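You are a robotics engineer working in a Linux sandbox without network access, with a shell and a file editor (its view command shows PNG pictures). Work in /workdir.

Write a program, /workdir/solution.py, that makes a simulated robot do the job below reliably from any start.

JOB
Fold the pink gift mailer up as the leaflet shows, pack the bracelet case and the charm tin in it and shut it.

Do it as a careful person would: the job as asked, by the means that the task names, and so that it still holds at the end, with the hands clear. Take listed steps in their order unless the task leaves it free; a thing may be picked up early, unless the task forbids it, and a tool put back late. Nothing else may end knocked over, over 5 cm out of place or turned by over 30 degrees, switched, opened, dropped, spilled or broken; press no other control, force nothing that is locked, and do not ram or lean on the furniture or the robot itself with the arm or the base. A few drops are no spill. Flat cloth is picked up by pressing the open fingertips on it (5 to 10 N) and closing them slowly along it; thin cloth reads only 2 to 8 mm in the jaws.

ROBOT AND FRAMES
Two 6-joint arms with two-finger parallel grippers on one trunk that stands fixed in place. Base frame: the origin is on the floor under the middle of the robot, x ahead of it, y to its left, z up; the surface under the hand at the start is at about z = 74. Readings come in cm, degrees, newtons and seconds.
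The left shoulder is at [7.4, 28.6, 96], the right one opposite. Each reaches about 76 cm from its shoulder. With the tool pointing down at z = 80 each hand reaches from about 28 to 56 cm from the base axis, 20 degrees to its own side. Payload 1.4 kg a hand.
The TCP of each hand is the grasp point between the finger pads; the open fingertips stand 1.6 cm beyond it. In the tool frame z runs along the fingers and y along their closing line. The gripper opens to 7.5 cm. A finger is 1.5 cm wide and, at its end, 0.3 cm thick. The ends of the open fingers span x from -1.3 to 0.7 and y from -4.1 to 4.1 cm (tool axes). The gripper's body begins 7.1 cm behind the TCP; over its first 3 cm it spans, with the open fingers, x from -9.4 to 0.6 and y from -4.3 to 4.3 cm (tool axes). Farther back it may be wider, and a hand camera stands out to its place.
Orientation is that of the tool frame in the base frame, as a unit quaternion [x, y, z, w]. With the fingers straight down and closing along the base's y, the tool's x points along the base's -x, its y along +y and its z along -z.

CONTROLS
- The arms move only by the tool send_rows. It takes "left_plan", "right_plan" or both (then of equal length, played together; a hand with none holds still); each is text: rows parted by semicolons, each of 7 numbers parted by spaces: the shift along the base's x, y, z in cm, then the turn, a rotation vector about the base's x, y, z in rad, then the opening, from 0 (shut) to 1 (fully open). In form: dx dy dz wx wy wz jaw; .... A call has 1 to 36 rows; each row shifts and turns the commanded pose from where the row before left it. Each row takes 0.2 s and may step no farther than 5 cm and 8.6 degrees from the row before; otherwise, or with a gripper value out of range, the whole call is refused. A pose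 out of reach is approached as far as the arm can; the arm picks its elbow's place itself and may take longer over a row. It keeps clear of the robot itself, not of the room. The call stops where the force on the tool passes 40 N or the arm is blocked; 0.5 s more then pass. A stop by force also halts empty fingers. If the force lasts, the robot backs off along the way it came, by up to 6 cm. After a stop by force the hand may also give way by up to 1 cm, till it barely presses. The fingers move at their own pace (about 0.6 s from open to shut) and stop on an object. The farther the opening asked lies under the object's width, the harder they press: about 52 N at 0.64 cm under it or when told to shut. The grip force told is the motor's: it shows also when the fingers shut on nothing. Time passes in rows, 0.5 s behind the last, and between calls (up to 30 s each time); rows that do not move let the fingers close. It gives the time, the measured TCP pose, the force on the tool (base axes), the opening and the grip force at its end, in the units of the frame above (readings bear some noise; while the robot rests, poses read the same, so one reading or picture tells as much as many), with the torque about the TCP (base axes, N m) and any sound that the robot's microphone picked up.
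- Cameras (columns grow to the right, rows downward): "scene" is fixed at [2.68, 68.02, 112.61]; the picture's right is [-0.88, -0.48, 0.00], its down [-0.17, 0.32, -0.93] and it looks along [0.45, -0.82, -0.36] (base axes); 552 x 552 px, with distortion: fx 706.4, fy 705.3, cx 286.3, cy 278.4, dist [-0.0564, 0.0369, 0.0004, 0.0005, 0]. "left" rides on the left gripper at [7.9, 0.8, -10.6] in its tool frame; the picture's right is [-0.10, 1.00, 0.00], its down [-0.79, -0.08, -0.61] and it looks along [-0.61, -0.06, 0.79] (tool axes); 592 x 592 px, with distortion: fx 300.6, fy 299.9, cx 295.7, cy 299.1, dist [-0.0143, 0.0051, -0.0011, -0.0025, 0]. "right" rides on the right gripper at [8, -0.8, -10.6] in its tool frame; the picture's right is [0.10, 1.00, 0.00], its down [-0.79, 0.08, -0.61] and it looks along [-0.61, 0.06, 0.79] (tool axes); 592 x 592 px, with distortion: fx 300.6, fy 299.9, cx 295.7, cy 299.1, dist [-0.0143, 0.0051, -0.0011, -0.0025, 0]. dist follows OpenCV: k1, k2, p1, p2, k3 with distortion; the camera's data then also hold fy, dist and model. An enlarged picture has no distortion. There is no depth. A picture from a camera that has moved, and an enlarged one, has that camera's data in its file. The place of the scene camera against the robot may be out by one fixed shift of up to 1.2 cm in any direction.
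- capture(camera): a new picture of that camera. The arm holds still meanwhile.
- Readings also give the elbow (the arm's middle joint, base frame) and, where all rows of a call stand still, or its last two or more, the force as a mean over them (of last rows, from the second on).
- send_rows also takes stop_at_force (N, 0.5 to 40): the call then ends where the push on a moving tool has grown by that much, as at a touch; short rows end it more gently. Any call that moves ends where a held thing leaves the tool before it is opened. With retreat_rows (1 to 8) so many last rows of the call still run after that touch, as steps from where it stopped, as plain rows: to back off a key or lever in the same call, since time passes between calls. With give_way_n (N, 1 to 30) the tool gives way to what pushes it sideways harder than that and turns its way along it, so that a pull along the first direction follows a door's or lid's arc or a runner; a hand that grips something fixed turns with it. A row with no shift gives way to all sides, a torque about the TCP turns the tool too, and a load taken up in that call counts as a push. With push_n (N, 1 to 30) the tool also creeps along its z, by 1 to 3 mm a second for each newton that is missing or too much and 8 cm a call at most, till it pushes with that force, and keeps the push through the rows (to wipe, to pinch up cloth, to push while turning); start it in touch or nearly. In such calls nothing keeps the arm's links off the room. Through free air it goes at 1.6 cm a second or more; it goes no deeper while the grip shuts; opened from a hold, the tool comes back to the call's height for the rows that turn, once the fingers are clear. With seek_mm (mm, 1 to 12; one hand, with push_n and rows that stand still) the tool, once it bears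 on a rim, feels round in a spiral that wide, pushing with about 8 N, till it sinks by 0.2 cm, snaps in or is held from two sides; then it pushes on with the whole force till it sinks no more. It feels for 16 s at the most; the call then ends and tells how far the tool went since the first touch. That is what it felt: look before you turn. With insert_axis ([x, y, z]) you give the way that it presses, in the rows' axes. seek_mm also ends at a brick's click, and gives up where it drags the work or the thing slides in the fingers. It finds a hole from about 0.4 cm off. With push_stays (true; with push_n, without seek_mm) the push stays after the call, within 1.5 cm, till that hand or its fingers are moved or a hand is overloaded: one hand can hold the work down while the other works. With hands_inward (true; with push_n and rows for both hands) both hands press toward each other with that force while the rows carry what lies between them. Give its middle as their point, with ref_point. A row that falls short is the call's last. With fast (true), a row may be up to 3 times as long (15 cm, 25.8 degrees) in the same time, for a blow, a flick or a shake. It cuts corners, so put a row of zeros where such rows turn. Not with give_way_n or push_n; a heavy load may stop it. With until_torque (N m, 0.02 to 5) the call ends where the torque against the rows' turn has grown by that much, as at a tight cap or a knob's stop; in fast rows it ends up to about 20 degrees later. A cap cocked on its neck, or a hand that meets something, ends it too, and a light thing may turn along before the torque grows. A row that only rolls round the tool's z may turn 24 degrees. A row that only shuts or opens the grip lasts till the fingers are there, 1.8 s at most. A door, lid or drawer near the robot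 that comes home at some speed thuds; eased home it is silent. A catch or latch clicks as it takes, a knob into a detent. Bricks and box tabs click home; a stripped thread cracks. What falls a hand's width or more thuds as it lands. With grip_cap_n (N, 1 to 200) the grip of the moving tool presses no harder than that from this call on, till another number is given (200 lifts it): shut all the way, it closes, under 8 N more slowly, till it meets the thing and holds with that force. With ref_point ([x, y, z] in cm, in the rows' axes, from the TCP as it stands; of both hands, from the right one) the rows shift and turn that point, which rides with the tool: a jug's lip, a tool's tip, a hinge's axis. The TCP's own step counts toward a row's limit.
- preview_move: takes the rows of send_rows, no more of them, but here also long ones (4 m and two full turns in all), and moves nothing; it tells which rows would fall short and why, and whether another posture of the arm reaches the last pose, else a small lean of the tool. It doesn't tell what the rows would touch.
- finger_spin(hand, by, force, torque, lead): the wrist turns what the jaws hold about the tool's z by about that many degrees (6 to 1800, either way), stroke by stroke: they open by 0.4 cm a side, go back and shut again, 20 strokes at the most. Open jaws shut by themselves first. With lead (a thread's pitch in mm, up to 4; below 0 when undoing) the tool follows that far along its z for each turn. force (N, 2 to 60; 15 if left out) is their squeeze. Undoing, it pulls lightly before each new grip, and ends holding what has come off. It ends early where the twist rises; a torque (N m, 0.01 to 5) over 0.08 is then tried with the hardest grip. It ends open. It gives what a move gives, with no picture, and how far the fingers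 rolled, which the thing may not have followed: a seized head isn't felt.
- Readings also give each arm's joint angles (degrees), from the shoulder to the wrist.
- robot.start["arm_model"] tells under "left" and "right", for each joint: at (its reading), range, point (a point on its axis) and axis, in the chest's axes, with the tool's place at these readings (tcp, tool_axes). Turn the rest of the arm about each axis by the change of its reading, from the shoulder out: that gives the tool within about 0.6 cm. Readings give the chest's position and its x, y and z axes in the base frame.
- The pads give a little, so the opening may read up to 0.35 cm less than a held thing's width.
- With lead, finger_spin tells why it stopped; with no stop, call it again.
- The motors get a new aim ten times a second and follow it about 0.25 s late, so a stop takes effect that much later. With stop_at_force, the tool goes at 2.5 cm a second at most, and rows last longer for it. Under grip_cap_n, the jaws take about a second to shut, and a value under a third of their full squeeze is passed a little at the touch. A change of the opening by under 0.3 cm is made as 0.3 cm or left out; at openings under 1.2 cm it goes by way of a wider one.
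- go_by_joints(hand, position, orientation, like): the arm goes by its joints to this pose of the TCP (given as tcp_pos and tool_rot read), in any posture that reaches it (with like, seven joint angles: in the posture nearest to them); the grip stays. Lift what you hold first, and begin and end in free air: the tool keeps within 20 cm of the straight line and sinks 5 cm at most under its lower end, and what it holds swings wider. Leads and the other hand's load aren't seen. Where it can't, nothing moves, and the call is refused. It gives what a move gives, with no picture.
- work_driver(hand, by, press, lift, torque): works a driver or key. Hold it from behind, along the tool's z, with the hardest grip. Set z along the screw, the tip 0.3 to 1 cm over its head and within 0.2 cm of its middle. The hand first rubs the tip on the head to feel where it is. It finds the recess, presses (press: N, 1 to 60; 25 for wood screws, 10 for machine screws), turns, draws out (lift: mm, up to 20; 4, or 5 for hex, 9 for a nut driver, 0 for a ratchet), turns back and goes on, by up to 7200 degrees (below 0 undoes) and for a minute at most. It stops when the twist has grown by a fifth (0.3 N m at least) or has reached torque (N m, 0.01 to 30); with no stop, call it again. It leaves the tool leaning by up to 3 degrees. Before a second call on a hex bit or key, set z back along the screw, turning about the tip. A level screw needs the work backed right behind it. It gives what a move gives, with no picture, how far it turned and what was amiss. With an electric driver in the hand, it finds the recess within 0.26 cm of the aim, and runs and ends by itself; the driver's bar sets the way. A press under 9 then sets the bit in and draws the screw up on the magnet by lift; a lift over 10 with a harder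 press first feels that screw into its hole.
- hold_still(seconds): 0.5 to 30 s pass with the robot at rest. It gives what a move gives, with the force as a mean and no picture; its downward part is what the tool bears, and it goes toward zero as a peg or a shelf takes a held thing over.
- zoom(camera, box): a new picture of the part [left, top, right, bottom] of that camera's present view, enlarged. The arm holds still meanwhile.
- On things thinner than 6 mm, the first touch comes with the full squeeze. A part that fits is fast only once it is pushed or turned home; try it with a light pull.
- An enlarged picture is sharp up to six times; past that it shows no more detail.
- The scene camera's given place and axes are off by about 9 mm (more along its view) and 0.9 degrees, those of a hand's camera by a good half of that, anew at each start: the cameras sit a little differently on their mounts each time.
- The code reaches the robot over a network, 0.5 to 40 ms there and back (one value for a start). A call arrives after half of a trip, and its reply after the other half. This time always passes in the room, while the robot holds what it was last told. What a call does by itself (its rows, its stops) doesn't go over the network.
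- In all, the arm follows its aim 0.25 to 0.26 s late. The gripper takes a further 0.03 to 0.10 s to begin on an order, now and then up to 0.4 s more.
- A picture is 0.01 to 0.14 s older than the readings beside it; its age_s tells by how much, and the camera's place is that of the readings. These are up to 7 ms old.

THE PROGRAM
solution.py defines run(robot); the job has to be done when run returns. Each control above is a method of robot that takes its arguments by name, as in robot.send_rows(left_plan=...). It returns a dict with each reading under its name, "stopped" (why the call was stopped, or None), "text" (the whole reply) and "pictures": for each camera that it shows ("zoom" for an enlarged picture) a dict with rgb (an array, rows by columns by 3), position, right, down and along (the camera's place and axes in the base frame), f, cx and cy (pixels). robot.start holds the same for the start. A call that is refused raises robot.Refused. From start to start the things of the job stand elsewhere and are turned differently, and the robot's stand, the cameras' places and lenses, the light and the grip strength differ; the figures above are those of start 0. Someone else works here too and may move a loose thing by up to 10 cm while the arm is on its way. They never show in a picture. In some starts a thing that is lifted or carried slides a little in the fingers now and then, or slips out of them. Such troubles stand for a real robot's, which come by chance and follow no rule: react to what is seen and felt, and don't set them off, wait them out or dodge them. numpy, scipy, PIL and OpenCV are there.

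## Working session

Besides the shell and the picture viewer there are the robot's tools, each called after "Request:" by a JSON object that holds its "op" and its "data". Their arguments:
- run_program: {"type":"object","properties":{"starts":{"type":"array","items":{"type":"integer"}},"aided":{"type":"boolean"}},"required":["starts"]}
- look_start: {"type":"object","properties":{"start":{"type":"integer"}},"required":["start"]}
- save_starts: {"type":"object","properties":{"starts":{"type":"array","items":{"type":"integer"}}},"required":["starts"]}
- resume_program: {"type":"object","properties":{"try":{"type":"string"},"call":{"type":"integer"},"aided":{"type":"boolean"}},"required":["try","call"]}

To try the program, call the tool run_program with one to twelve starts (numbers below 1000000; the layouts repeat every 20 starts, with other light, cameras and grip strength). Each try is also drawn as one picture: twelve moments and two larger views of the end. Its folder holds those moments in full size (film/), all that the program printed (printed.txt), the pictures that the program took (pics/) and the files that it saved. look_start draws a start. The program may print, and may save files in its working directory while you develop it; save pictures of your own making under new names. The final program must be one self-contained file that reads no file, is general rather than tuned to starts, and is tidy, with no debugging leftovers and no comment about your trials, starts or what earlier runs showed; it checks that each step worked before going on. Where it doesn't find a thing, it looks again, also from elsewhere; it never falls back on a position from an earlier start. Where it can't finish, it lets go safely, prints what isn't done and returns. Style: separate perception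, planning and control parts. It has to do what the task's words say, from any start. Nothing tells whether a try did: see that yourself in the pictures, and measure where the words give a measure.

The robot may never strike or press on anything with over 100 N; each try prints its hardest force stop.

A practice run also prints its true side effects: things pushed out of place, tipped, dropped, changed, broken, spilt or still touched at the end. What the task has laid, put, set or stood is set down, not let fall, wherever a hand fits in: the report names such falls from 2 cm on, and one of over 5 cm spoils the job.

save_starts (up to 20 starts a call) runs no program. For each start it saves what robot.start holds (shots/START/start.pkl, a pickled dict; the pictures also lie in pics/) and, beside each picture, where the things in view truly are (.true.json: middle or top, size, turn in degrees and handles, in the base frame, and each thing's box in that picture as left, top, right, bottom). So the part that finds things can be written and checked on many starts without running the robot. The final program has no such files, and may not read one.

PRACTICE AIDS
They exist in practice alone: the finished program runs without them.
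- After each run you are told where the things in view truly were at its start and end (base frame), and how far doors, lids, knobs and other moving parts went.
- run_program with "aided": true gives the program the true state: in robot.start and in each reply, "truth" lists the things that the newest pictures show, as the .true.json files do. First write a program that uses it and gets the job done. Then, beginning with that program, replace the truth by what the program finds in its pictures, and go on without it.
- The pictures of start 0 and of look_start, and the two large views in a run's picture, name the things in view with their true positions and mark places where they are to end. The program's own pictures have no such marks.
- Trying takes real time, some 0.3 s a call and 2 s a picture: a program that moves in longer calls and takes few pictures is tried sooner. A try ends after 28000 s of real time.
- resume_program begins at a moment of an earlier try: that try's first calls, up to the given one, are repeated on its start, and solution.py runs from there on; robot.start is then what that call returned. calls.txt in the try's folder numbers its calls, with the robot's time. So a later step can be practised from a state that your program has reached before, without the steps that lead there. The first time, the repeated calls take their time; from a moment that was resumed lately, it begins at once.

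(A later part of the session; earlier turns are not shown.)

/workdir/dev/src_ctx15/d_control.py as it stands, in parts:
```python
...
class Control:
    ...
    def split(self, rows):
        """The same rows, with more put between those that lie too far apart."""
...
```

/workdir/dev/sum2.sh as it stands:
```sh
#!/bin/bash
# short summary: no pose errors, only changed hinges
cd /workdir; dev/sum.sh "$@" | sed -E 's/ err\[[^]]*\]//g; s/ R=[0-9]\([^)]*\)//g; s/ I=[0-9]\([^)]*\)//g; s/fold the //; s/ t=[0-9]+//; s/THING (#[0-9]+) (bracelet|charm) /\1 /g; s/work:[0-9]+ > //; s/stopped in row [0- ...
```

```bash
cd /workdir && cat dev/sum.sh dev/lg.sh; W=330 dev/sum2.sh runs/091_start210 runs/091_start211 runs/091_start202
```

```text
#!/bin/bash
# summary of the last N run folders
cd /workdir; for d in ${@:-$(ls -d runs/$(ls runs | tail -1 | cut -c1-3)_*)}; do echo "=== $d"; grep "STEP\|LOOK\|THING\|TROUBLE\|STOP\|TEXT\|GIVE\|DONE\|LEFT" $d/log.txt | grep -v "held thing left" | sed 's/ pose\[[^]]*\]//; s/  */ /g; s/\[ /[/g; s/ ok//; s/ tilt0//' | awk '/^STEP/{printf "\n%s",substr($0,6); next}{sub(/^LOOK /,""); sub(/ (left|right) /," "); printf " |%s",substr($0,1,230)}END{print ""}'; tail -4 $d/printed.txt | cut -c1-200; done
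#!/bin/bash
# lg.sh [run] : compact log
f=${1:-$(ls -d /workdir/runs/* | tail -1)}; cut -c1-190 $f/log.txt | sed -E 's/lag\[[^]]*\] //' | grep -v "park\|picture_from\|rise:"
=== runs/091_start210

#0 find the blank [40. 0. 0.] |#24 case [34.4 -28.8] 0 |#24 tin [32. 39.7] -90
#24 lay out the blank [31.9 11.5 -6.2] |#48 case [34.3 -28.8] -0 |#63 case [34.2 -38.6] 0 |#94
#118 lift the inner wall [31.4 6. -0.9] |#140
#140 far side [31.6 5.9 -0.8] |#163 fS=10 |#190 fS=81
#190 near side [29.9 5.2 2. ] | |#257 | |#311 nS=6(+2.8) |#342 nS=80
#342 near front ear [40. 6. -1.] |#362 nS=81 nFE=89
#362 near back ear [40.9 5.8 -2.4] |#395 nFE=88 |#415 nS=81 nFE=88(+2.8) nBE=93
#415 far front ear [39.1 6.4 0.5] |#454 nFE=88 nBE=92(+2.2) |#488 nFE=88 nBE=92 |#509 fS=81 fFE=85
#509 far back ear [31.9 6.2 -1.9] |#529 fS=81 fFE=85 fBE=92
#529 roll the front wall and lock its tabs [31.9 6.1 -1.5] |#566 fFE=85 fBE=91 nFE=88 nBE=92(+3.9) |#598 fFE=84 fBE=91 nFE=88 nBE=92(+2.5) | TEXT 628 heard: click, click |#657 R=89(-3.7) I=90(+3.9) fBE=91 nBE=92
#657 far wing [39.8 6.6 0.2] |#691 R=89(-3.7) I=90(+3.8) fBE=91 nBE=92(+3.8) |#715 R=89(-3.6) I=90(+3.7?) fW=12 |#744 R=89(-3.6) I=90(+3.6?) fW=94
#744 near wing [35.4 6.3 -1.1] |#779 R=89(-3.5) I=90(+3.5) fBE=91(+2.8) nBE=91(+3.0) |#804 R=89(-3.4) I=90(+3.3) nW=10 |#834 R=89(-3.5) I=90(+3.3) nW=96
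#834 flap [39.2 6.4 -2.8] |#858 R=89(-3.4) I=90(+3.1) Fl=9(+2.0) |#890 R=89(-3.3) I=90(+3.0) Fl=67
#890 pack the bracelet case [39.4 6.8 -3. ] |#892 case [34.5 -38.5] 1 |#895 case [34.5 -38.4] 1 |#916 R=89(-3.4) I=90(+2.9) |#918 case [42.8 6.7] 0
#918 pack the charm tin [39.3 6.9 -3.3] |#921 tin [32.5 39.9] -90 |#924 tin [32.4 39.8] -90 |#944 R=89(-3.4) I=90(+2.9) |#946 tin [36.2 7. ] -66
#946 shut the lid [39.4 6.6 -3. ] |#962 R=88(-3.0) B=-0(+10.8?) L=-1 Fl=67 |#997 SHOWS False B=57 L=47 Fl=60 fW=89 nW=96 |#997 B=57(-9.3?) L=47(+2.6) Fl=60 fW=89 nBE=89(+2.7) nW=96(-2.7)
#997 shut the lid [40.6 8.9 -2.3] |#1031 SHOWS False B=60 L=46 Fl=68 fW=88 nW=96 |#1031 B=60(-36.8?) L=46(-18.7) Fl=68(-28.2) fBE=89(+2.7?) fW=88(-67.7) nW=96(-8.3)
#1031 far wing [41.1 9.4 -2. ] |#1036 case NOT SEEN |#1038 case NOT SEEN |#1060 case [44.1 10.4] 1 |#1062 case NOT SEEN |#1064 case NOT SEEN |TROUBLE #1064 the bracelet case is not to be seen <lambda>:220 > fold_wing:136 > bring_wing:46 > bring_mailer:36 > clear_way:106 > find_thing:65
#1069 find the mailer again [41.1 9.4 -2. ] |#1091 B=50(-12.0?) L=47(-17.4) Fl=68(-44.8) fBE=92(+2.4?) fW=88(-83.1) nBE=93(+11.6) nW=96(-14.4) |#1096 B=50(-11.3?) L=47(-8.8) Fl=68(-37.6) fBE=92 fW=88(-87.6) nBE=93(+2.6) nW=96(+3.7) |#1103 FAILED B=50(-11.3) L=47(-8.8) Fl=68(-37.6) fW=88(-87.6) nBE=93(+2.6) nW=96(+3.7) |#1108 B=5
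#1108 shut the lid [38.2 15.9 -4.7] |#1145 SHOWS False B=47 L=48 Fl=57 fW=91 nW=96 |#1145 R=83(+2.5) I=96(-2.7) B=47 L=48(+7.0) Fl=57 fBE=90(+3.7) fW=91(-7.1) nBE=89(+6.0) nW=96(+3.0)
#1145 shut the lid [38.6 18.7 -5.2] |TROUBLE #1164 the hand cannot reach along its path guarded:161 > checked:172 > shut:177 > close_lid:576 > move:208 > rows:142 |#1176 R=81(+4.0) I=98(-4.2) B=47(-2.3) L=48 Fl=68 fW=92(-11.4) nW=96
#1176 shut the lid [39. 21.4 -4.7] |TROUBLE #1195 the hand cannot reach along its path guarded:161 > checked:172 > shut:177 > close_lid:576 > move:208 > rows:142 |#1207 R=80(+5.4) I=99(-5.4) B=51 L=50(+29.6) Fl=13(+87.1) fW=94(+6.5) nBE=89(+3.5) nW=96(-12.9)
#1207 shut the lid [38.9 23.1 -4.2] |GIVE UP shut the lid
=== runs/091_start211

#0 find the blank [40. 0. 0.] |#24 case [35.6 -46.4] -0 |#24 tin [25.8 30.1] 16
#24 lay out the blank [32. -1.9 -12. ] |#45 tin [25.6 29.9] 16 |#63 tin [25.8 34.4] 17 | |#124
#148 lift the inner wall [29.6 6. -1. ] |#169
#169 lift the inner wall [29.7 5.9 -1.3] |#189 I=16(-8.7)
#189 far side [29.5 5.8 -2.3] |#211 I=16(-4.5) fS=14(+3.6) |#240 I=16(-2.5) fS=84 fFE=-5(+5.4) fBE=-5(+5.3)
#240 near side [27.9 5.2 1.9] |#280 fFE=-5(+5.4) fBE=-5(+5.3) |#309 fFE=-5(+5.4) fBE=-5(+5.3) |#332 fFE=-5(+5.3) fBE=-5(+5.2) nS=14(-2.7) |#363 fFE=-5(+5.2) fBE=-5(+5.1) nS=80
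#363 near front ear [40.4 11.8 -3.4] |#365 tin [25.7 34.4] 17 |#379 tin [25.8 37.2] 16 |#413 fFE=-5(+5.0) fBE=-5(+4.9) |#432 fFE=-5(+4.7) fBE=-5(+4.9) nS=81 nFE=90
#432 near back ear [36.9 12.4 -1.6] |#451 fFE=-5(+4.6) fBE=-5(+4.7) nS=81 nFE=90(+3.9) nBE=89
#451 far front ear [36.9 12.5 -0.3] |#486 fFE=-5(+4.2) fBE=-5(+4.6) nFE=89(+6.5) nBE=88 |#507 fS=85 fFE=-83(+176.7) fBE=-5(+4.6) nFE=88(+5.5)
#507 far back ear [31.2 5.9 0.1] |#528 fS=85 fFE=-83(+182.1) fBE=93 nFE=88(+3.8)
#528 roll the front wall and lock its tabs [31.2 5.3 0.3] |#563 fFE=-92(+189.2) fBE=92 nFE=88 nBE=87(+2.0) |#595 fFE=-92(+185.1) fBE=92 nFE=88 nBE=87 | TEXT 632 heard: click, click |#661 R=90(-4.0) I=90(+3.9) fS=86(+2.7) fFE=-83(+173.3) fBE=92 nBE=87
#661 near back ear [38.1 13.2 1.2] |#697 R=90(-3.9) I=90(+3.8) fFE=-83(+173.1) fBE=92 nBE=87(+5.2) |#718 fFE=-83(+173.0) nBE=97
#718 far wing [36. 12.1 0.4] |#755 fFE=-82(+172.5) fBE=91 nBE=96(+5.9) |#780 fFE=-82(+172.4?) fW=15 nBE=96(+3.7) |#810 fFE=-82(+172.4?) fW=96
#810 near wing [29.1 5.8 -2.8] |#849 fFE=-82(+172.3) fBE=91 nBE=96(+4.3) |#872 fFE=-82(+172.3?) nW=14 |#901 fFE=-82(+172.2?) nW=98
#901 flap [37.8 6.4 0.3] |#925 Fl=14(+3.3) fFE=-82(+172.2?) |#957 Fl=65 fFE=-82(+172.1?)
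#957 pack the bracelet case [37.3 6.5 1.7] |#959 case [35.6 -46.5] -0 |#962 case [35.7 -46.4] -1 |#980 fFE=-82(+171.7) |#982 case [40.7 6.4] 1
#982 pack the charm tin [37.6 6.3 0.1] |#985 tin [26.2 37.5] 16 |#988 tin [26.4 37.4] 16 |#1009 fFE=-82(+171.7) |#1011 tin [33.5 6.4] 66
#1011 shut the lid [37.8 6.3 0. ] |#1027 B=-0(+11.9?) L=-1(-2.5?) Fl=66 fFE=-80(+169.3) |#1061 SHOWS False B=88 L=90 Fl=90 fW=96 nW=98 |#1061 FAILED I=96(-2.7) B=88 L=90 Fl=90 fS=89(-3.5) fFE=-80(+169.3?) fW=96(-5.6) nW=98(-7.7) |#1065 SHOWS False B=88 L=90 Fl=90 fW=96 nW=98 |#1065 FAILED I=96(-2.7) B=88 L=90 Fl=90 fS=89(-3.5) f
#1065 find the mailer again [37.7 7.1 -0.3] |#1084 I=96(-2.8) B=88 L=90 Fl=90(+9.8) fS=89(-3.1) fFE=-80(+168.5) fBE=94(-13.0?) fW=96(-31.3) nBE=94(-12.0?) nW=98(-11.3?) |#1088 SHOWS False B=88 L=90 Fl=90 fW=96 nW=98 |#1088 I=96(-2.8) B=88 L=90(-2.8) Fl=90(+10.7) fFE=-80(+168.5?) fBE=94(-13.5) fW=96(-25.5) nBE=94(-15.5) nW=98(-3.
#1093 press the lid home [38.2 7.9 2.2] |#1112 SHOWS False B=88 L=90 Fl=89 fW=96 nW=98 |#1112 R=92(-7.0) I=88(+5.1) B=88(-2.5) L=90 Fl=89(+14.1) fFE=-80(+168.5?) fBE=93(-13.7) fW=96(-23.3) nBE=94(-15.5) nW=98(-3.8)
#1112 press the lid home [38. 7.6 2.9] |#1130 SHOWS False B=88 L=90 Fl=89 fW=96 nW=98 |#1130 R=92(-7.4) I=88(+5.2) B=88(-2.1) L=90 Fl=89(+8.9) fFE=-80(+168.4?) fBE=93(-13.9) fW=96(-32.3) nBE=93(-16.0) nW=98
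#1130 press the lid home [38. 7.6 2.7] |#1149 SHOWS False B=88 L=90 Fl=89 fW=96 nW=98 |#1149 R=92(-7.4) I=88(+5.6) B=88(-2.2) L=90 Fl=89(+12.9) fFE=-80(+168.1?) fBE=93(-13.8) fW=96(-31.9) nBE=93(-16.1) nW=98
#1149 press the lid home [38. 7.4 2.8] |#1167 SHOWS False B=88 L=90 Fl=88 fW=96 nW=98 |#1167 R=93(-8.1) I=87(+5.9) B=88(-2.1) L=90 Fl=88(+13.1) fFE=-80(+168.0?) fBE=92(-13.5) fW=96(-41.0) nBE=92(-16.4) nW=98(+2.2)
#1167 press the lid home [38.1 7.4 2.7] |#1185 SHOWS False B=88 L=90 Fl=88 fW=96 nW=98 |#1185 R=93(-8.4) I=87(+6.2) B=88 L=90 Fl=88(+2.7) fFE=-80(+167.9?) fBE=92(-13.8) fW=96(-23.4) nBE=92(-16.7) nW=98
#1185 press the lid home [38.1 7.5 2.6] |GIVE UP press the lid home
=== runs/091_start202

#0 find the blank [40. 0. 0.] |#23 case NOT SEEN |#23 tin [32.2 29.5] -18
#23 lay out the blank [32.6 -0.7 25.7] |#50 tin [32.3 29.3] -18 |#64 tin [32.2 35.5] -18 |#98
#124 lift the inner wall [32.2 6.4 1.2] |#147
#147 far side [32.4 6.5 1.2] |#170 fS=14 |#199 fS=83
#199 near side [31.3 5.9 2.7] | |#266 |#291 nS=14 |#324 nS=86 nFE=-11(+10.6) nBE=-11(+11.3)
#324 near front ear [40.3 9. -0.1] |#344 nS=86 nFE=88 nBE=-11(+11.2)
#344 near back ear [41.1 8.5 -1.7] |#364 nS=86 nFE=88 nBE=90
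#364 far front ear [41.3 8.8 -1.1] |#400 nFE=88 nBE=89 |#420 fS=83 fFE=87
#420 far back ear [36.2 6. -0.9] |#441 fS=83 fFE=87 fBE=91
#441 roll the front wall and lock its tabs [36. 5.7 -0.8] |#475 fFE=87(+2.7) fBE=90 nFE=88(+2.1) nBE=89(+2.4) | TEXT 504 heard: click, click |#536 R=93(-7.3) I=86(+7.2) fBE=90 nBE=89
#536 near back ear [39.1 6.4 1.2] |#557 R=92(-5.9) I=88(+5.8) nBE=95
#557 far wing [39. 6.5 1.1] |#594 R=92(-5.8) I=88(+5.9) fBE=90(+2.2) nBE=94(+2.6) |#618 R=92(-5.9) I=88(+5.8?) fW=14 |#653 R=91(-5.8) I=88(+5.6?) fW=96
#653 near wing [34.2 6.1 -1.1] |#690 R=91(-5.7) I=88(+5.7) fBE=90 nBE=94(+2.9) |#715 R=91(-5.7) I=88(+5.6?) nW=15 |#749 R=91(-5.7) I=88(+5.3?) nW=96
#749 flap [39. 6.5 -0.6] |#774 R=91(-5.7) I=88(+5.3) Fl=14 |#809 R=91(-5.7) I=88(+5.1) Fl=66
#809 pack the bracelet case [39. 6.9 -0.8] |#828 case NOT SEEN |#846 case [47.1 -41.5] 1 |#848 case [47.1 -41.6] 1 |#851 case [47. -41.5] 1 |#873 R=91(-5.6) I=88(+5.1) |#875 case [41.9 6.4] 1
#875 pack the charm tin [39. 6.8 -1. ] |#878 tin [32.5 35.3] -18 |#881 tin [32.3 35.3] -18 |#900 R=91(-5.6) I=88(+5.2) |#902 tin [35. 6.4] -5
#902 shut the lid [39.2 6.8 -0.5] |#918 R=91(-5.5) I=89(+4.0) B=-0(+12.5?) L=-0 Fl=67(+2.1) |#952 SHOWS True B=88 L=92 Fl=88 fW=95 nW=95
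#952 press the lid home [39.7 6.8 -0.1] |#974 SHOWS True B=88 L=93 Fl=86 fW=95 nW=95 |DONE #974 t=1654 |LEFT None
```

```bash
cd /workdir && dev/lg.sh runs/091_start211 | awk '/^STEP #189/{f=1} /^STEP #240/{f=0} /LOOK #486/{f=1} /^STEP #507/{f=0} f' | sed -E 's/F\[ ?/F[/' | grep -v "lift_edge\|squeeze"; echo; dev/lg.sh runs/091_start210 | awk '/^STEP #946/{f=1} /^STEP #1031/{f=0} f'
```

```text
STEP #189 fold the far side  t=301 [29.5  5.8 -2.3]
  #190 come_over:121  l[7.3 4. 3.9] F[-5. 4. 1.] | 
LOOK #211 left ok pose[29.2  5.8 -1.4] err[-0.9 -0.2 -0.4] I=16(-4.5) fS=14(+3.6)
  #212 come_over:121  l[14.8 6.6 4.8] F[-6. 1. 1.] w0.81 g0 | 
  #213 come_over:121  r[0.2 -6.2 4.8] F[0. 0. 2.] | 
  #214 hold_down:137  r[-0. -6.3 1.2] F[-0. 0. 2.] | 
  #215 hold_down:138  r[0.1 -6.1 0.8] F[-1. -1. 2.] | 
  #216 hold_down:138  r[0.1 -6.1 0.7] F[0. -2. 5.] | 
  #217 hold_down:138  r[0.1 -6.1 0.6] F[-2. -3. 15.] | 
  #218 hold_down:138  r[-0. -6.4 0.4] F[-1. -2. 20.] | 
  #219 come_over:121  l[5.5 5.8 4.6] F[5. -1. -2.] | 
  #220 fold_over:347  l[5.4 5.7 2.1] F[1. 1. 3.] | 
  #221 fold_over:348  l[5.7 5.6 1.2] F[-0. 1. 3.] | 
  #222 fold_over:348  l[5.7 5.6 1. ] F[0. 1. 3.] | 
  #223 fold_over:348  l[5.7 5.6 0.6] F[-4. 2. 3.] | 
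  #224 fold_over:348  l[5.7 5.6 0.3] F[-3. 1. 4.] | 
  #225 fold_over:348  l[5.7 5.6 0.2] F[-5. 3. 13.] | 
  #226 fold_over:349  l[16.1 5.5 4.7] F[-6. 1. 0.] | 
  #227 fold_over:352  l[15.5 6. 2.3] F[0. -1. 2.] | 
  #228 fold_over:353  l[12.5 5.8 3.9] F[11. 2. 1.] | fS=58
  #229 fold_over:355  l[5.7 5.9 3.4] F[5. 3. 8.] | fS=138 fFE=-6 fBE=-6
  #230 fold_over:356  l[5.6 5.9 3.2] F[4. 5. 9.] | fS=140 fFE=-11 fBE=-10
  #231 fold_over:356  l[5.6 5.8 3.2] F[4. 5. 11.] | fS=141 fFE=-13 fBE=-13
  #232 fold_over:356  l[5.5 5.8 3.1] F[3. 7. 7.] | fS=142 fFE=-16 fBE=-16
  #234 fold_over:358  l[12.3 5.6 5. ] F[-5. 1. 2.] | fS=84 fFE=-5 fBE=-5
LOOK #240 left ok pose[27.9  5.2  1.9] err[-0.5 -0.2  0.9] I=16(-2.5) fS=84(+1.4) fFE=-5(+5.4) fBE=-5(+5.3)
LOOK #486 left ok pose[31.2  6.2 -1.2] err[-0.7 -0.   0.8] fFE=-5(+4.2) fBE=-5(+4.6) nFE=89(+6.5) nBE=88(+0.5)
  #487 come_over:121  l[10.6 13.8 9.2] F[-3. -1. 1.] | 
  #488 come_over:121  r[9.1 -4.5 9.3] F[-6. -4. 0.] w4.00 g0 | 
  #489 grip_side:370  r[8.9 -4.6 4.2] F[-1. 0. 3.] w4.00 g0 | 
  #490 grip_side:371  r[9. -4.4 4. ] F[-1. -0. 1.] w0.22 g44 | fS=86
  #491 come_over:121  l[11. 13. 9.2] F[-7. -2. 0.] | 
  #492 sweep_ear:384  l[12.9 11.9 3.8] F[3. 3. 16.] | fS=85 fFE=-34
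  #493 sweep_ear:385  l[9.4 4.9 3.2] F[3. 3. 4.] box 29.5 5.2 74.2 y2 t1 | fS=82 fFE=-140 nFE=89
  #494 sweep_ear:386  l[9.2 4.8 3.1] F[7. 10. 10.] box 29.5 5.2 74.1 y2 t0 | 
  #495 sweep_ear:386  l[9.1 4.7 2.9] F[5. 15. 18.] | 
  #496 sweep_ear:386  l[8.9 4.7 2.8] F[5. 19. 22.] | 
  #498 sweep_ear:388  l[5.1 10.9 2.4] F[-5. -1. 2.] box 31.4 6.1 74.2 y-1 t0 | fS=86 fFE=-83
  #500 let_go:141  r[8.9 -4.3 4. ] F[1. 1. 1.] w4.02 g0 | 
LOOK #507 left ok pose[31.2  5.9  0.1] err[-0.3 -0.2  1.1] fS=85(+0.5) fFE=-83(+176.7) fBE=-5(+4.6) nFE=88(+5.5)

STEP #946 shut the lid  t=1554 [39.4  6.6 -3. ]
  #947 come_over:121  l[-0.2 7.8 8.8] F[8. -2. -1.] w4.06 g0 | 
  #948 pinch_front:486  l[-0.2 7.8 4. ] F[-2. 0. 3.] w3.99 g0 | 
  #949 pinch_front:487  l[-0.1 7.7 4. ] F[0. 0. 2.] w0.92 g30 box 39.5 6.4 74.2 y-3 t0 | I=92
  #950 pinch_front:488  l[-0.1 7.7 3.9] F[-0. 1. 8.] w0.92 g30 | 
  #951 come_over:121  r[-0.2 -31.1 9.2] F[-5. 0. 1.] w3.07 g0 | 
  #952 lift_lid:508  r[-0. -29.2 2.9] F[-0. -1. 3.] w3.07 g0 | 
  #953 lift_lid:509  r[0.1 -28.5 3.2] F[-1. -1. 4.] w0.23 g30 | Fl=66
  #954 lift_lid:510  r[0.3 -20.6 17.5] F[-7. -6. -2.] w0.23 g30 box 39.6 6.3 74.4 y-2 t2 | L=12 Fl=59
  #956 lift_lid:512  r[-0. -25.9 10.8] F[6. 4. -2.] w0.23 g30 box 39.5 6.3 74.3 y-3 t1 | L=2 Fl=72
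  #957 lift_lid:513  r[0. -25.8 10.8] F[5. 3. -2.] w3.04 g0 | L=-1 Fl=67
  #958 lift_lid:514  r[0.5 -25.4 15.8] F[1. -0. -3.] w3.04 g0 box 39.5 6.3 74.2 y-3 t0 | 
LOOK #962 right ok pose[39.4  7.2 -2.8] err[-0.1  0.9  0.2] R=88(-3.0) B=-0(+10.8?) L=-1(+0.1?) Fl=67(+0.8)
  #963 come_over:121  r[0.2 -34.4 11.6] F[-1. 1. 2.] | B=10
  #964 raise_back:536  r[-0.3 -34.2 3.7] F[-1. 1. 2.] | 
  #965 raise_back:537  r[-0. -31.4 1.6] F[-2. -0. 3.] | 
  #966 raise_back:538  r[0. -30.9 1.3] F[-1. -1. 3.] | 
  #967 raise_back:539  r[-0.2 -26.8 1.1] F[4. -1. -4.] | 
  #968 raise_back:540  r[-0.3 -14.5 14.5] F[-1. -1. 3.] | B=60 L=9
  #969 raise_back:544  r[-0.4 -11.9 10.4] F[-1. -2. 3.] | B=65 L=8 Fl=66
  #970 raise_back:544  r[-0.3 -10.6 5.4] F[-1. -3. 3.] | B=63 L=3
  #971 raise_back:544  r[-0.2 -8.6 5.6] F[-3. -4. 6.] | B=82 L=1
  #972 raise_back:545  r[-0.2 -8. 5.6] F[-4. -5. 7.] | B=89
  #973 close_lid:569  r[-0.1 -6.2 13.7] F[-5. -4. 2.] | B=90 L=10
  #974 close_lid:570  l[-0.2 8.3 3.6] F[6. -2. -2.] w1.22 g0 box 39.5 6.8 74.1 y-3 t0 | R=87 L=8
  #975 close_lid:571  l[-0. 8.6 5. ] F[-4. -1. 3.] w1.91 g0 box 39.6 7.2 74.1 y-2 t0 | L=6
  #976 close_lid:572  r[-0.3 -2.4 11. ] F[-5. -4. 3.] | L=40
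  #977 close_lid:573  r[0.1 -2.3 10.2] F[6. 4. -0.] box 40.0 7.2 74.1 y-2 t0 | I=93 L=48
  #978 close_lid:574  r[-0.2 -2.8 9. ] F[2. 1. 1.] | L=54
  #979 close_lid:575  r[0.1 -2.3 9.4] F[-7. -6. 2.] box 40.3 7.2 74.1 y-1 t0 | R=86 L=52
  #980 close_lid:575  r[0.1 -2.2 9.4] F[0. -4. 3.] | 
  #981 close_lid:575  r[0. -2.1 9.3] F[-1. -3. 4.] | L=54
  #982 close_lid:576  l[-0.4 9. 13.4] F[6. 2. -3.] box 40.3 7.4 74.1 y-1 t0 | 
  #983 close_lid:577  l[-0.2 6.1 10.1] F[2. 3. 2.] | Fl=110
  #984 close_lid:578  l[-0.1 6.1 8.7] F[-1. 2. 3.] r[0.1 -1.9 9.1] lag[0.1 -0.3 0.3] F[-5. -5. 4.] box 40.3 7.4 74.1 y-2 t0 | L=56 Fl=112
  #985 close_lid:578  l[-0.1 6.2 7.5] F[-1. 1. 1.] r[0.1 -1.4 8.6] lag[0.1 -0.2 0.5] F[-3. -6. 6.] box 40.4 7.6 74.1 y-1 t0 | L=60 Fl=116
  #986 close_lid:578  l[0. 6.8 7.1] F[-7. -2. 0.] r[0.2 -0.9 8.5] lag[0.2 -0.1 0.8] F[-3. -6. 8.] box 40.5 8.0 74.1 y-2 t0 | L=62
  #987 close_lid:580  l[0.2 12.5 8.6] F[-4. -2. 1.] | L=67 Fl=68
  #988 close_lid:582  r[0.3 -1. 7.2] F[-5. -4. 3.] | L=76
  #989 close_lid:582  r[0.3 -1.1 6.7] F[-5. -3. 4.] | L=80 Fl=65
  #991 close_lid:584  r[0.2 -1.4 7.3] F[6. 4. -1.] | B=89 L=77 Fl=60
  #992 close_lid:585  r[0.7 -5.9 15.2] F[0. 1. -4.] box 40.6 8.3 74.1 y-2 t0 | B=57 L=50 fBE=89 nBE=89
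LOOK #997 SHOWS False B=57 L=47 Fl=60 fW=89 nW=96
LOOK #997 left ok pose[40.6  8.9 -2.3] err[ 0.   0.6 -0.3] B=57(-9.3?) L=47(+2.6) Fl=60(+0.7) fW=89(-0.7) nBE=89(+2.7) nW=96(-2.7)
STEP #997 shut the lid  t=1652 [40.6  8.9 -2.3]
  #999 come_over:121  l[0. 7.7 23.5] F[-6. 2. -2.] w4.19 g0 | 
  #1000 pinch_front:486  l[-0.3 8. 4. ] F[-6. 1. 1.] w3.89 g0 | B=50
  #1001 pinch_front:487  l[0.1 8. 4. ] F[-1. -0. 2.] w0.89 g37 box 40.6 8.8 74.2 y-2 t0 | I=94 B=49
  #1002 pinch_front:488  l[0.1 8. 4. ] F[4. -1. 10.] w0.89 g38 | 
  #1003 come_over:121  r[0. -17.7 14. ] F[-6. 0. 1.] | 
  #1004 raise_back:544  r[-0.2 -11.8 10.5] F[-1. 0. 3.] | 
  #1005 raise_back:544  r[-0.2 -10.4 5.6] F[-1. -2. 3.] | B=53
  #1006 raise_back:544  r[-0.3 -8.7 5.5] F[-6. -4. 4.] | B=74
  #1007 raise_back:545  r[-0.2 -8.1 5.6] F[-6. -5. 7.] | B=80
  #1008 close_lid:569  r[-0.2 -6. 13.8] F[-7. -3. 1.] | B=62 L=52
  #1009 close_lid:570  l[-0. 8.4 3.8] F[-3. 1. -1.] w1.22 g1 | R=85
  #1010 close_lid:571  l[0.2 8.3 5.2] F[-5. -3. 3.] w1.82 g0 box 40.6 8.6 74.1 y-2 t0 | 
  #1011 close_lid:572  r[-0.4 -2.6 12.8] F[-1. -25. 22.] box 40.8 10.2 74.1 y-2 t0 | F=90 B=66 L=56 fBE=98
  #1012 close_lid:573  r[0.1 -2.3 10.2] F[7. 5. -1.] box 41.0 8.9 74.1 y-2 t0 | F=90 B=83 L=60 fBE=89 fW=87 nBE=91
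  #1013 close_lid:574  r[-0. -2.8 8.9] F[6. 2. -1.] | B=85 L=65
  #1014 close_lid:575  r[0. -2.4 9.1] F[-1. -1. -2.] | 
  #1015 close_lid:575  r[0.1 -2.2 9.3] F[1. -2. -2.] | 
  #1016 close_lid:576  l[-0.4 9. 13.4] F[6. 3. -2.] box 41.0 8.7 74.1 y-2 t0 | nS=91
  #1017 close_lid:577  l[-0.2 6. 10. ] F[-1. 3. 2.] | Fl=96
  #1018 close_lid:578  l[-0.1 5.8 8.9] F[-0. 2. 3.] r[0.3 -2. 9. ] lag[0.3 -0.3 0.2] F[-7. -5. 2.] box 41.1 7.9 74.2 y-2 t0 | L=69 Fl=92 nBE=90
  #1019 close_lid:578  l[-0.1 6. 7.8] F[-2. 1. 3.] r[0.2 -1.6 8.3] lag[0.2 -0.4 0.1] F[-6. -5. 2.] | B=86 L=75
  #1020 close_lid:578  l[0.1 6.4 7.6] F[-6. -2. 2.] r[0.2 -1.1 8.2] lag[0.2 -0.2 0.6] F[-5. -7. 7.] | B=90 L=70 Fl=97 fBE=90
  #1021 close_lid:580  l[0.4 12.4 8.7] F[-6. -3. 1.] | 
  #1022 close_lid:582  r[0.2 -0.7 8.1] F[-3. -7. 12.] box 41.1 8.3 74.1 y-2 t0 | 
  #1023 close_lid:582  r[0.1 -0.2 8. ] F[-2. -7. 15.] box 41.1 8.7 74.1 y-2 t0 | 
  #1025 close_lid:584  r[0.2 -0.5 8.2] F[6. 1. 6.] | B=87 L=74 Fl=93
  #1026 close_lid:585  r[0.5 -5.9 15.3] F[1. 2. -3.] | B=60 L=52 Fl=68 fBE=89
LOOK #1031 SHOWS False B=60 L=46 Fl=68 fW=88 nW=96
LOOK #1031 left ok pose[41.1  9.4 -2. ] err[0.1 0.6 0. ] B=60(-36.8?) L=46(-18.7) Fl=68(-28.2) fBE=89(+2.7?) fW=88(-67.7) nW=96(-8.3)
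```

```bash
cd /workdir && cat > dev/shutstat.py <<'E'
import sys,re,glob,pickle
for d in sys.argv[1:]:
    try: L=open(d+'/log.txt').read().split('\n')
    except: continue
    st={}; box=None; on=False; out=''; est=None; k=0
    for l in L:
        if l.startswith('STEP'):
            if on and out: print(d[5:],out); out=''
            on='shut the lid' in l; k=0
            if on: est=[float(v) for v in re.search(r'\[(.*)\]',l).group(1).split()]
        m=re.search(r'box ([\d.-]+) ([\d.-]+) [\d.]+ y(-?\d+)',l)
        if m: box=[float(v) for v in m.groups()]
        if l.startswith('  #'):
            for n,v in re.findall(r' (B|L|Fl|fW|nW|R)=(-?\d+)',l): st[n]=int(v)
        if not on: continue
        if l.startswith('LOOK') and 'pose' in l and k==0:
            e2=[float(v) for v in re.search(r'pose\[(.*?)\]',l).group(1).split()]; out+='dest%+.1f '%(e2[1]-est[1]); est=e2
        if 'pinch_front' in l and 'F[' in l and 'g' in l and k==0: b0=box
        if 'close_lid' in l:
            k+=1; ln=int(re.search(r'close_lid:(\d+)',l).group(1))
            if k==1: l0=ln; out+='b%+.1f '%(box[1]-est[1])
            r=ln-l0
            if r in (2,8): out+='|%d y%+.1f x%+.1f B%d L%d '%(r,box[1]-est[1],box[0]-est[0],st.get('B',0),st.get('L',0))
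            if r==8: out+='F%d '%st['Fl']
            if r==9: out+='%d/%d '%(st['L'],st['Fl']); last='y%+.1f '%(box[1]-est[1])
            if r==11: out+=last+'|rel %d/%d '%(st['L'],st['Fl'])
            if r==16: out+='|end B%d L%d y%+.1f'%(st['B'],st['L'],box[1]-est[1])
    if out: print(d[5:],out)
E
python dev/shutstat.py runs/06[5-9]* runs/07[0-7]* runs/085* runs/091* | sed 's/_start/ /'
```

```text
065 0 dest+0.2 b+0.1 |2 y+0.5 x+0.1 B90 L11 |8 y+0.3 x+0.4 B88 L62 F102 72/105 78/102 81/96 y-0.1 |rel 81/96 |end B89 L92 y-0.1
065 2 dest+0.3 b-0.4 |2 y+0.2 x+0.4 B90 L8 |8 y+0.1 x+1.0 B90 L56 F109 61/114 68/116 72/112 y+0.1 |rel 78/95 |end B88 L89 y+0.1
065 27 dest+0.1 b+0.2 |2 y+0.5 x+1.0 B90 L11 |8 y+0.3 x+1.4 B90 L58 F107 63/113 69/116 77/105 y+0.3 |rel 80/95 |end B89 L87 y+0.1
065 8 dest+0.2 b-0.1 |2 y+0.5 x+0.6 B91 L9 |8 y+0.3 x+1.0 B91 L57 F110 62/116 67/119 72/114 y+0.4 |rel 75/98 |end B89 L90 y+0.4
070 10 dest+0.5 b-1.0 |2 y-0.4 x+0.2 B90 L8 |8 y-0.4 x+0.8 B90 L56 F109 63/114 69/118 75/112 y-0.4 |rel 78/97 |end B88 L92 y-0.4
070 15 dest+0.3 b+0.1 |2 y+0.5 x-0.2 B90 L12 |8 y+0.3 x+0.2 B90 L59 F107 64/115 70/118 75/113 y+0.5 |rel 76/98 |end B88 L91 y+0.5
070 16 dest+0.2 b+0.0 |2 y+0.3 x-0.5 B90 L11 |8 y+0.2 x-0.2 B90 L58 F106 65/112 71/116 77/106 y+0.2 |rel 81/94 |end B88 L90 y+0.2
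070 18 dest+0.1 b-0.2 |2 y+0.2 x-0.3 B90 L9 |8 y+0.0 x+0.1 B90 L57 F109 62/115 68/118 74/112 y+0.0 |rel 75/99 |end B88 L91 y+0.0
070 21 dest+0.1 b-0.9 |2 y-0.7 x-0.5 B90 L13 |8 y-1.1 x-0.2 B89 L60 F103 67/108 73/113 82/94 y-1.2 |rel 82/94 |end B88 L92 y-1.2
070 9 dest+0.0 b-0.1 |2 y+0.2 x+0.3 B90 L10 |8 y+0.0 x+0.5 B90 L58 F106 66/111 75/111 80/96 y-0.2 |rel 80/94 |end B88 L92 y-0.2
075 121 dest+0.2 b-1.1 |2 y-0.5 x-0.5 B90 L10 |8 y-0.7 x-0.3 B90 L57 F106 67/114 72/117 76/110 y-0.7 |rel 82/94 |end B89 L91 y-0.9
075 122 dest+0.2 b-0.5 |2 y-0.1 x+0.4 B90 L11 |8 y-0.3 x+0.9 B90 L57 F107 64/114 69/118 76/110 y-0.3 |rel 81/94 |end B89 L91 y-0.3
075 123 dest+0.4 b-0.3 |2 y+0.4 x-0.2 B90 L9 |8 y+0.3 x+0.4 B90 L56 F111 60/116 67/118 72/112 y+0.3 |rel 75/97 |end B88 L90 y+0.3
075 124 dest+0.4 b-0.3 |2 y+0.3 x+0.6 B90 L10 |8 y+0.1 x+0.9 B90 L58 F108 63/113 69/116 76/107 y+0.1 |rel 80/94 |end B89 L90 y+0.1
075 127 dest+0.2 b+0.4 |2 y+1.0 x+0.9 B90 L9 |8 y+0.8 x+1.5 B90 L56 F107 63/112 67/116 74/106 y+0.8 |rel 78/95 |end B88 L90 y+0.8
075 128 dest+0.4 b-0.1 |2 y+0.7 x+1.1 B90 L7 |8 y+0.5 x+1.4 B90 L56 F110 62/116 68/119 74/114 y+0.7 |rel 76/98 |end B88 L91 y+0.7
075 132 dest+0.1 b+0.1 |2 y+0.5 x+2.1 B90 L10 |8 y+0.4 x+2.4 B90 L56 F109 62/114 68/118 74/112 y+0.4 |rel 79/96 |end B88 L91 y+0.4
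075 133 dest+0.1 b-0.1 |2 y+0.2 x+0.5 B90 L11 |8 y-0.1 x+1.0 B90 L60 F107 64/113 69/118 74/112 y-0.1 |rel 79/95 |end B88 L91 y-0.1
077 140 dest+0.2 b+0.0 |2 y+0.5 x+0.1 B90 L9 |8 y+0.4 x+0.7 B90 L57 F107 63/113 69/116 76/107 y+0.4 |rel 81/94 |end B89 L90 y+0.4
077 141 dest+0.1 b-0.9 |2 y-0.7 x-0.4 B91 L12 |8 y-0.9 x+0.0 B89 L61 F103 71/108 77/110 83/94 y-1.1 |rel 83/94 |end B88 L92 y-1.1
077 142 dest+0.3 b-0.7 |2 y-0.2 x+0.8 B91 L10 |8 y-0.4 x+1.3 B91 L58 F108 64/113 71/115 74/109 y-0.4 |rel 77/97 |end B88 L90 y-0.4
077 145 dest+0.1 b+0.1 |2 y+0.4 x+0.5 B90 L10 |8 y+0.2 x+0.7 B90 L59 F106 64/112 72/113 81/94 y-0.1 |rel 81/94 |end B87 L91 y-0.1
077 146 dest+0.1 b+0.0 |2 y+0.5 x-0.5 B90 L13 |8 y+0.2 x-0.1 B89 L60 F107 67/116 72/118 76/110 y+0.2 |rel 82/94 |end B89 L91 y+0.2
077 149 dest+0.1 b-0.4 |2 y-0.1 x+0.1 B90 L12 |8 y-0.4 x+0.4 B90 L59 F108 63/114 69/117 76/111 y-0.4 |rel 77/98 |end B88 L90 y-0.4
077 150 dest+0.3 b-1.0 |2 y-0.3 x+0.5 B90 L9 |8 y-0.5 x+1.0 B90 L57 F108 63/113 69/116 74/110 y-0.5 |rel 76/98 |end B88 L91 y-0.5
085 151 dest+0.0 b+0.1 |2 y+0.4 x+0.2 B91 L11 |8 y+0.2 x+0.5 B89 L62 F107 71/110 76/113 82/94 y+0.0 |rel 82/94 |end B89 L92 y+0.0
085 152 dest+0.0 dest+0.2 b+0.1 |2 y+0.4 x+2.0 B90 L12 |8 y+0.1 x+2.4 B89 L62 F102 68/111 74/113 77/108 y+0.1 |rel 82/94 |end B88 L92 y+0.1
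085 153 dest+0.5 b-0.3 |2 y+0.3 x+0.6 B90 L11 |8 y+0.2 x+1.0 B90 L59 F107 64/113 70/115 77/106 y+0.2 |rel 82/94 |end B88 L91 y+0.2
085 154 dest+0.2 b+0.0 |2 y+0.3 x+0.3 B90 L10 |8 y+0.2 x+1.0 B90 L57 F105 68/109 75/109 82/94 y+0.2 |rel 82/94 |end B87 L93 y+0.2
085 155 dest+0.1 b+0.3 |2 y+0.5 x-0.2 B90 L12 |8 y+0.3 x+0.0 B90 L59 F106 64/116 69/119 73/118 y+0.7 |rel 77/97 |end B88 L92 y+0.7
085 156 dest+0.1 b-0.1 |2 y+0.2 x-0.4 B90 L10 |8 y+0.1 x+0.0 B90 L57 F108 62/113 68/116 74/110 y+0.1 |rel 79/95 |end B88 L91 y+0.1
085 157 dest+0.2 b-0.1 |2 y+0.4 x+0.9 B90 L9 |8 y+0.4 x+1.4 B90 L55 F108 61/114 68/116 74/111 y+0.4 |rel 80/95 |end B87 L91 y+0.4
085 159 dest+0.3 b-0.2 |2 y+0.3 x-0.5 B90 L9 |8 y+0.2 x-0.1 B90 L56 F107 61/113 67/116 76/105 y+0.2 |rel 80/95 |end B88 L89 y+0.2
091 201 dest+0.0 dest+0.2 b-1.0 |2 y-0.7 x-0.6 B90 L10 |8 y-0.8 x+0.1 B90 L57 F108 63/112 70/116 77/105 y-0.8 |rel 81/94 |end B88 L91 y-0.8
091 202 dest+0.1 b-0.4 |2 y-0.2 x+0.4 B90 L10 |8 y-0.3 x+1.0 B90 L58 F106 64/111 72/113 77/106 y-0.3 |rel 80/94 |end B88 L92 y-0.3
091 207 dest+0.3 b+0.4 |2 y+0.6 x+1.0 B90 L13 |8 y+0.2 x+1.3 B89 L62 F105 66/110 72/112 77/103 y+0.2 |rel 80/94 |end B87 L90 y+0.2
091 210 dest+0.6 b-0.9 |2 y+0.0 x+0.2 B90 L6 |8 y+0.2 x+0.9 B90 L54 F110 56/112 60/116 62/116 y+0.8 |rel 67/68 |end B57 L50 y+1.1
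091 210 b-0.1 |2 y-0.3 x+0.0 B62 L52 |8 y-0.2 x+0.4 B85 L65 F96 69/92 75/92 70/97 y-1.0 |rel 70/97 |end B60 L52 y-0.2
091 210 b-0.3 |2 y-0.3 x+0.1 B62 L53 |8 y+1.6 x+0.2 B82 L54 F68 54/70 55/76 55/73 y+2.3 |rel 68/55 |end B52 L51 y+2.5
091 210 b-0.3 |2 y-0.3 x+0.0 B60 L56 
091 210 b-0.3 |2 y-0.3 x-0.1 B61 L55 
091 211 dest+0.8 b+0.0 |2 y+0.9 x+0.1 B91 L8 |8 y+0.8 x+0.4 B91 L57 F106 63/113 68/116 74/110 y+0.8 |rel 75/99 |end B88 L90 y+0.8
091 212 dest+0.2 b-0.2 |2 y+0.3 x+2.0 B90 L11 |8 y+0.1 x+2.4 B90 L58 F108 62/113 69/115 75/109 y+0.2 |rel 80/95 |end B87 L90 y+0.2
091 213 dest+0.1 b-0.2 |2 y+0.1 x+0.5 B90 L12 |8 y-0.2 x+1.0 B89 L62 F107 68/113 73/116 77/111 y-0.2 |rel 79/97 |end B88 L92 y-0.2
091 214 dest+0.0 b+0.2 |2 y+0.5 x+0.6 B90 L10 |8 y+0.4 x+1.1 B90 L60 F108 66/111 73/113 81/94 y+0.2 |rel 81/94 |end B88 L92 y+0.0
```

```bash
cd /workdir && for r in 091_start210 085_start156 075_start123; do echo $r; grep "close_lid" runs/$r/log.txt | head -20 | sed -E 's/^ *#//; s/close_lid://' | cut -c1-200 | sed -n '1,19p'; done
```

```text
091_start210
973 569  r[-0.1 -6.2 13.7] lag[-0.1 -0.3 0.6] F[-5. -4. 2.] | B=90 L=10
974 570  l[-0.2 8.3 3.6] lag[-0.2 0.6 -0.2] F[6. -2. -2.] w1.22 g0 box 39.5 6.8 74.1 y-3 t0 | R=87 L=8
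975 571  l[-0. 8.6 5. ] lag[-0. 0.9 -0.3] F[-4. -1. 3.] w1.91 g0 box 39.6 7.2 74.1 y-2 t0 | L=6
976 572  r[-0.3 -2.4 11. ] lag[-0.3 -0.5 0.4] F[-5. -4. 3.] | L=40
977 573  r[0.1 -2.3 10.2] lag[0.1 -0.2 0. ] F[6. 4. -0.] box 40.0 7.2 74.1 y-2 t0 | I=93 L=48
978 574  r[-0.2 -2.8 9. ] lag[-0.2 -0.7 -0.3] F[2. 1. 1.] | L=54
979 575  r[0.1 -2.3 9.4] lag[-0.1 -0.7 -0.2] F[-7. -6. 2.] box 40.3 7.2 74.1 y-1 t0 | R=86 L=52
980 575  r[0.1 -2.2 9.4] lag[-0. -0.8 -0.1] F[0. -4. 3.] | 
981 575  r[0. -2.1 9.3] lag[0. -0.7 -0.1] F[-1. -3. 4.] | L=54
982 576  l[-0.4 9. 13.4] lag[-0.4 0.7 -0.2] F[6. 2. -3.] box 40.3 7.4 74.1 y-1 t0 | 
983 577  l[-0.2 6.1 10.1] lag[-0.2 0.7 0.3] F[2. 3. 2.] | Fl=110
984 578  l[-0.1 6.1 8.7] lag[-0.1 0.6 0.3] F[-1. 2. 3.] r[0.1 -1.9 9.1] lag[0.1 -0.3 0.3] F[-5. -5. 4.] box 40.3 7.4 74.1 y-2 t0 | L=56 Fl=112
985 578  l[-0.1 6.2 7.5] lag[-0.1 0.5 0.2] F[-1. 1. 1.] r[0.1 -1.4 8.6] lag[0.1 -0.2 0.5] F[-3. -6. 6.] box 40.4 7.6 74.1 y-1 t0 | L=60 Fl=116
986 578  l[0. 6.8 7.1] lag[0. 0.5 -0.1] F[-7. -2. 0.] r[0.2 -0.9 8.5] lag[0.2 -0.1 0.8] F[-3. -6. 8.] box 40.5 8.0 74.1 y-2 t0 | L=62
987 580  l[0.2 12.5 8.6] lag[0.2 0.5 0.1] F[-4. -2. 1.] | L=67 Fl=68
988 582  r[0.3 -1. 7.2] lag[0.3 -0.3 -0.1] F[-5. -4. 3.] | L=76
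989 582  r[0.3 -1.1 6.7] lag[0.3 -0.5 -0.1] F[-5. -3. 4.] | L=80 Fl=65
991 584  r[0.2 -1.4 7.3] lag[0.2 -0.7 -0. ] F[6. 4. -1.] | B=89 L=77 Fl=60
992 585  r[0.7 -5.9 15.2] lag[0.5 -0.3 -0.1] F[0. 1. -4.] box 40.6 8.3 74.1 y-2 t0 | B=57 L=50 fBE=89 nBE=89
085_start156
841 569  r[-0.2 -6.2 13.4] lag[-0.2 -0.3 0.2] F[-6. -5. 1.] | L=11
842 570  l[0.1 7.8 3.9] lag[0.1 0.1 0.1] F[2. 1. 1.] w1.22 g0 box 38.8 6.8 74.2 y-1 t0 | R=87 L=10
843 571  l[-0.1 8. 5. ] lag[-0.1 0.3 -0.3] F[-4. -0. 3.] w1.76 g1 | I=92
844 572  r[-0.4 -2.2 10.9] lag[-0.4 -0.3 0.2] F[-5. -4. 3.] | L=46
845 573  r[-0. -2.1 10.1] lag[-0. 0. -0.] F[5. 3. 0.] box 39.0 6.7 74.1 y0 t0 | R=86 I=93 L=54
846 574  r[-0.3 -2.7 8.9] lag[-0.3 -0.6 -0.4] F[2. 1. 2.] | L=59
847 575  r[0.1 -2.2 9.3] lag[-0.2 -0.6 -0.3] F[-7. -4. 2.] box 39.2 6.7 74.1 y0 t0 | L=57
848 576  l[-0.4 8.6 13.4] lag[-0.4 0.3 -0.2] F[6. 1. -2.] | 
849 577  l[-0.3 5.6 9.8] lag[-0.3 0.1 0.1] F[2. 3. 2.] | Fl=108
850 578  l[-0.2 5.6 8.7] lag[-0.2 0.1 0.3] F[-0. 1. 3.] r[0.1 -1.9 8.9] lag[0.1 -0.3 0.1] F[-7. -5. 3.] | L=62 Fl=113
851 578  l[-0.2 5.7 7.5] lag[-0.2 0. 0.2] F[-1. 2. 2.] r[0.1 -1.5 8.2] lag[0.1 -0.4 0. ] F[-5. -5. 4.] | L=68 Fl=116
852 578  l[0. 6.3 7.3] lag[0. -0. 0.1] F[-6. 1. 2.] r[0.1 -1.3 7.7] lag[0.1 -0.5 0. ] F[-5. -5. 4.] | L=74 Fl=110
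853 580  l[0.3 11.9 8.6] lag[0.3 -0.1 0.1] F[-5. -2. 2.] | B=87 L=79 Fl=95
854 582  r[0.2 -1.3 6.8] lag[0.2 -0.6 -0.5] F[-5. -3. 3.] | B=88 L=84 Fl=94
855 582  r[0.2 -1.3 6.4] lag[0.2 -0.7 -0.5] F[-6. -4. 4.] | L=88 Fl=91 nBE=91
857 584  r[-0. -1.4 7. ] lag[-0. -0.7 -0.3] F[6. 5. -1.] | L=91 Fl=89 nBE=90
858 585  r[0.5 -5.9 15. ] lag[0.4 -0.2 -0.3] F[-0. 1. -3.] | 
075_start123
913 565  r[-0.1 -5.8 13.6] lag[-0.1 0.1 0.5] F[-4. -3. 2.] | B=90 L=12 Fl=66
914 566  l[-0.1 8.1 3.6] lag[-0.1 0.4 -0.2] F[5. -2. -2.] w1.21 g0 box 38.2 6.6 74.1 y-1 t0 | R=86 L=11
915 567  l[-0.2 8.3 5. ] lag[-0.2 0.6 -0.3] F[0. 2. 1.] w1.83 g0 box 38.3 6.9 74.1 y-1 t0 | I=93 L=9
916 568  r[-0.3 -1.9 11.1] lag[-0.3 -0. 0.4] F[-2. -2. 3.] | L=44
917 569  r[0.1 -1.8 10.3] lag[0.1 0.3 0.2] F[6. 4. 0.] box 38.7 6.8 74.1 y1 t0 | R=86 L=51
918 570  r[-0.1 -2.4 9.2] lag[-0.1 -0.3 -0.1] F[-1. -2. 3.] | L=56
919 571  r[-0.1 -2.2 9.1] lag[-0.2 -0.3 -0.3] F[-7. -4. 3.] | 
920 571  r[-0. -2.2 9.2] lag[-0.2 -0.4 -0.3] F[-6. -4. 2.] | 
921 572  l[-0.5 8.6 13.3] lag[-0.5 0.3 -0.3] F[6. 2. -2.] box 38.9 6.8 74.1 y1 t0 | I=94
922 573  l[-0.4 5.6 9.9] lag[-0.4 0.1 0.1] F[-1. 3. 3.] | Fl=111
923 574  l[-0.3 5.6 8.5] lag[-0.3 0.1 0.1] F[-3. 1. 3.] r[0.1 -1.7 8.9] lag[0.1 -0.1 0.2] F[-6. -5. 3.] | L=60 Fl=116
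924 574  l[-0.2 5.8 7.4] lag[-0.2 0.1 0.1] F[-3. 1. 2.] r[0.1 -1.3 8.3] lag[0.1 -0.2 0.1] F[-6. -5. 4.] | L=67 Fl=118
925 574  l[-0.1 6.4 7.2] lag[-0.1 0.1 -0. ] F[-6. 0. 2.] r[0.1 -1.1 7.7] lag[0.1 -0.2 0.1] F[-5. -5. 3.] | L=72 Fl=112
926 576  l[0.2 11.9 8.7] lag[0.2 -0.1 0.2] F[-2. -1. 1.] | B=89 L=75 Fl=97
927 578  r[0.2 -1. 7. ] lag[0.2 -0.3 -0.3] F[-6. -5. 2.] | L=81 Fl=96
928 578  r[0.2 -1. 6.4] lag[0.2 -0.5 -0.4] F[-4. -4. 3.] | L=87 Fl=92
930 580  r[0.1 -1.1 7.2] lag[0.1 -0.4 -0.1] F[6. 5. -1.] | B=88 L=90 Fl=90 fBE=89 nBE=89
931 581  r[0.6 -5.6 15.2] lag[0.4 0.1 -0.1] F[0. 1. -3.] | 
```

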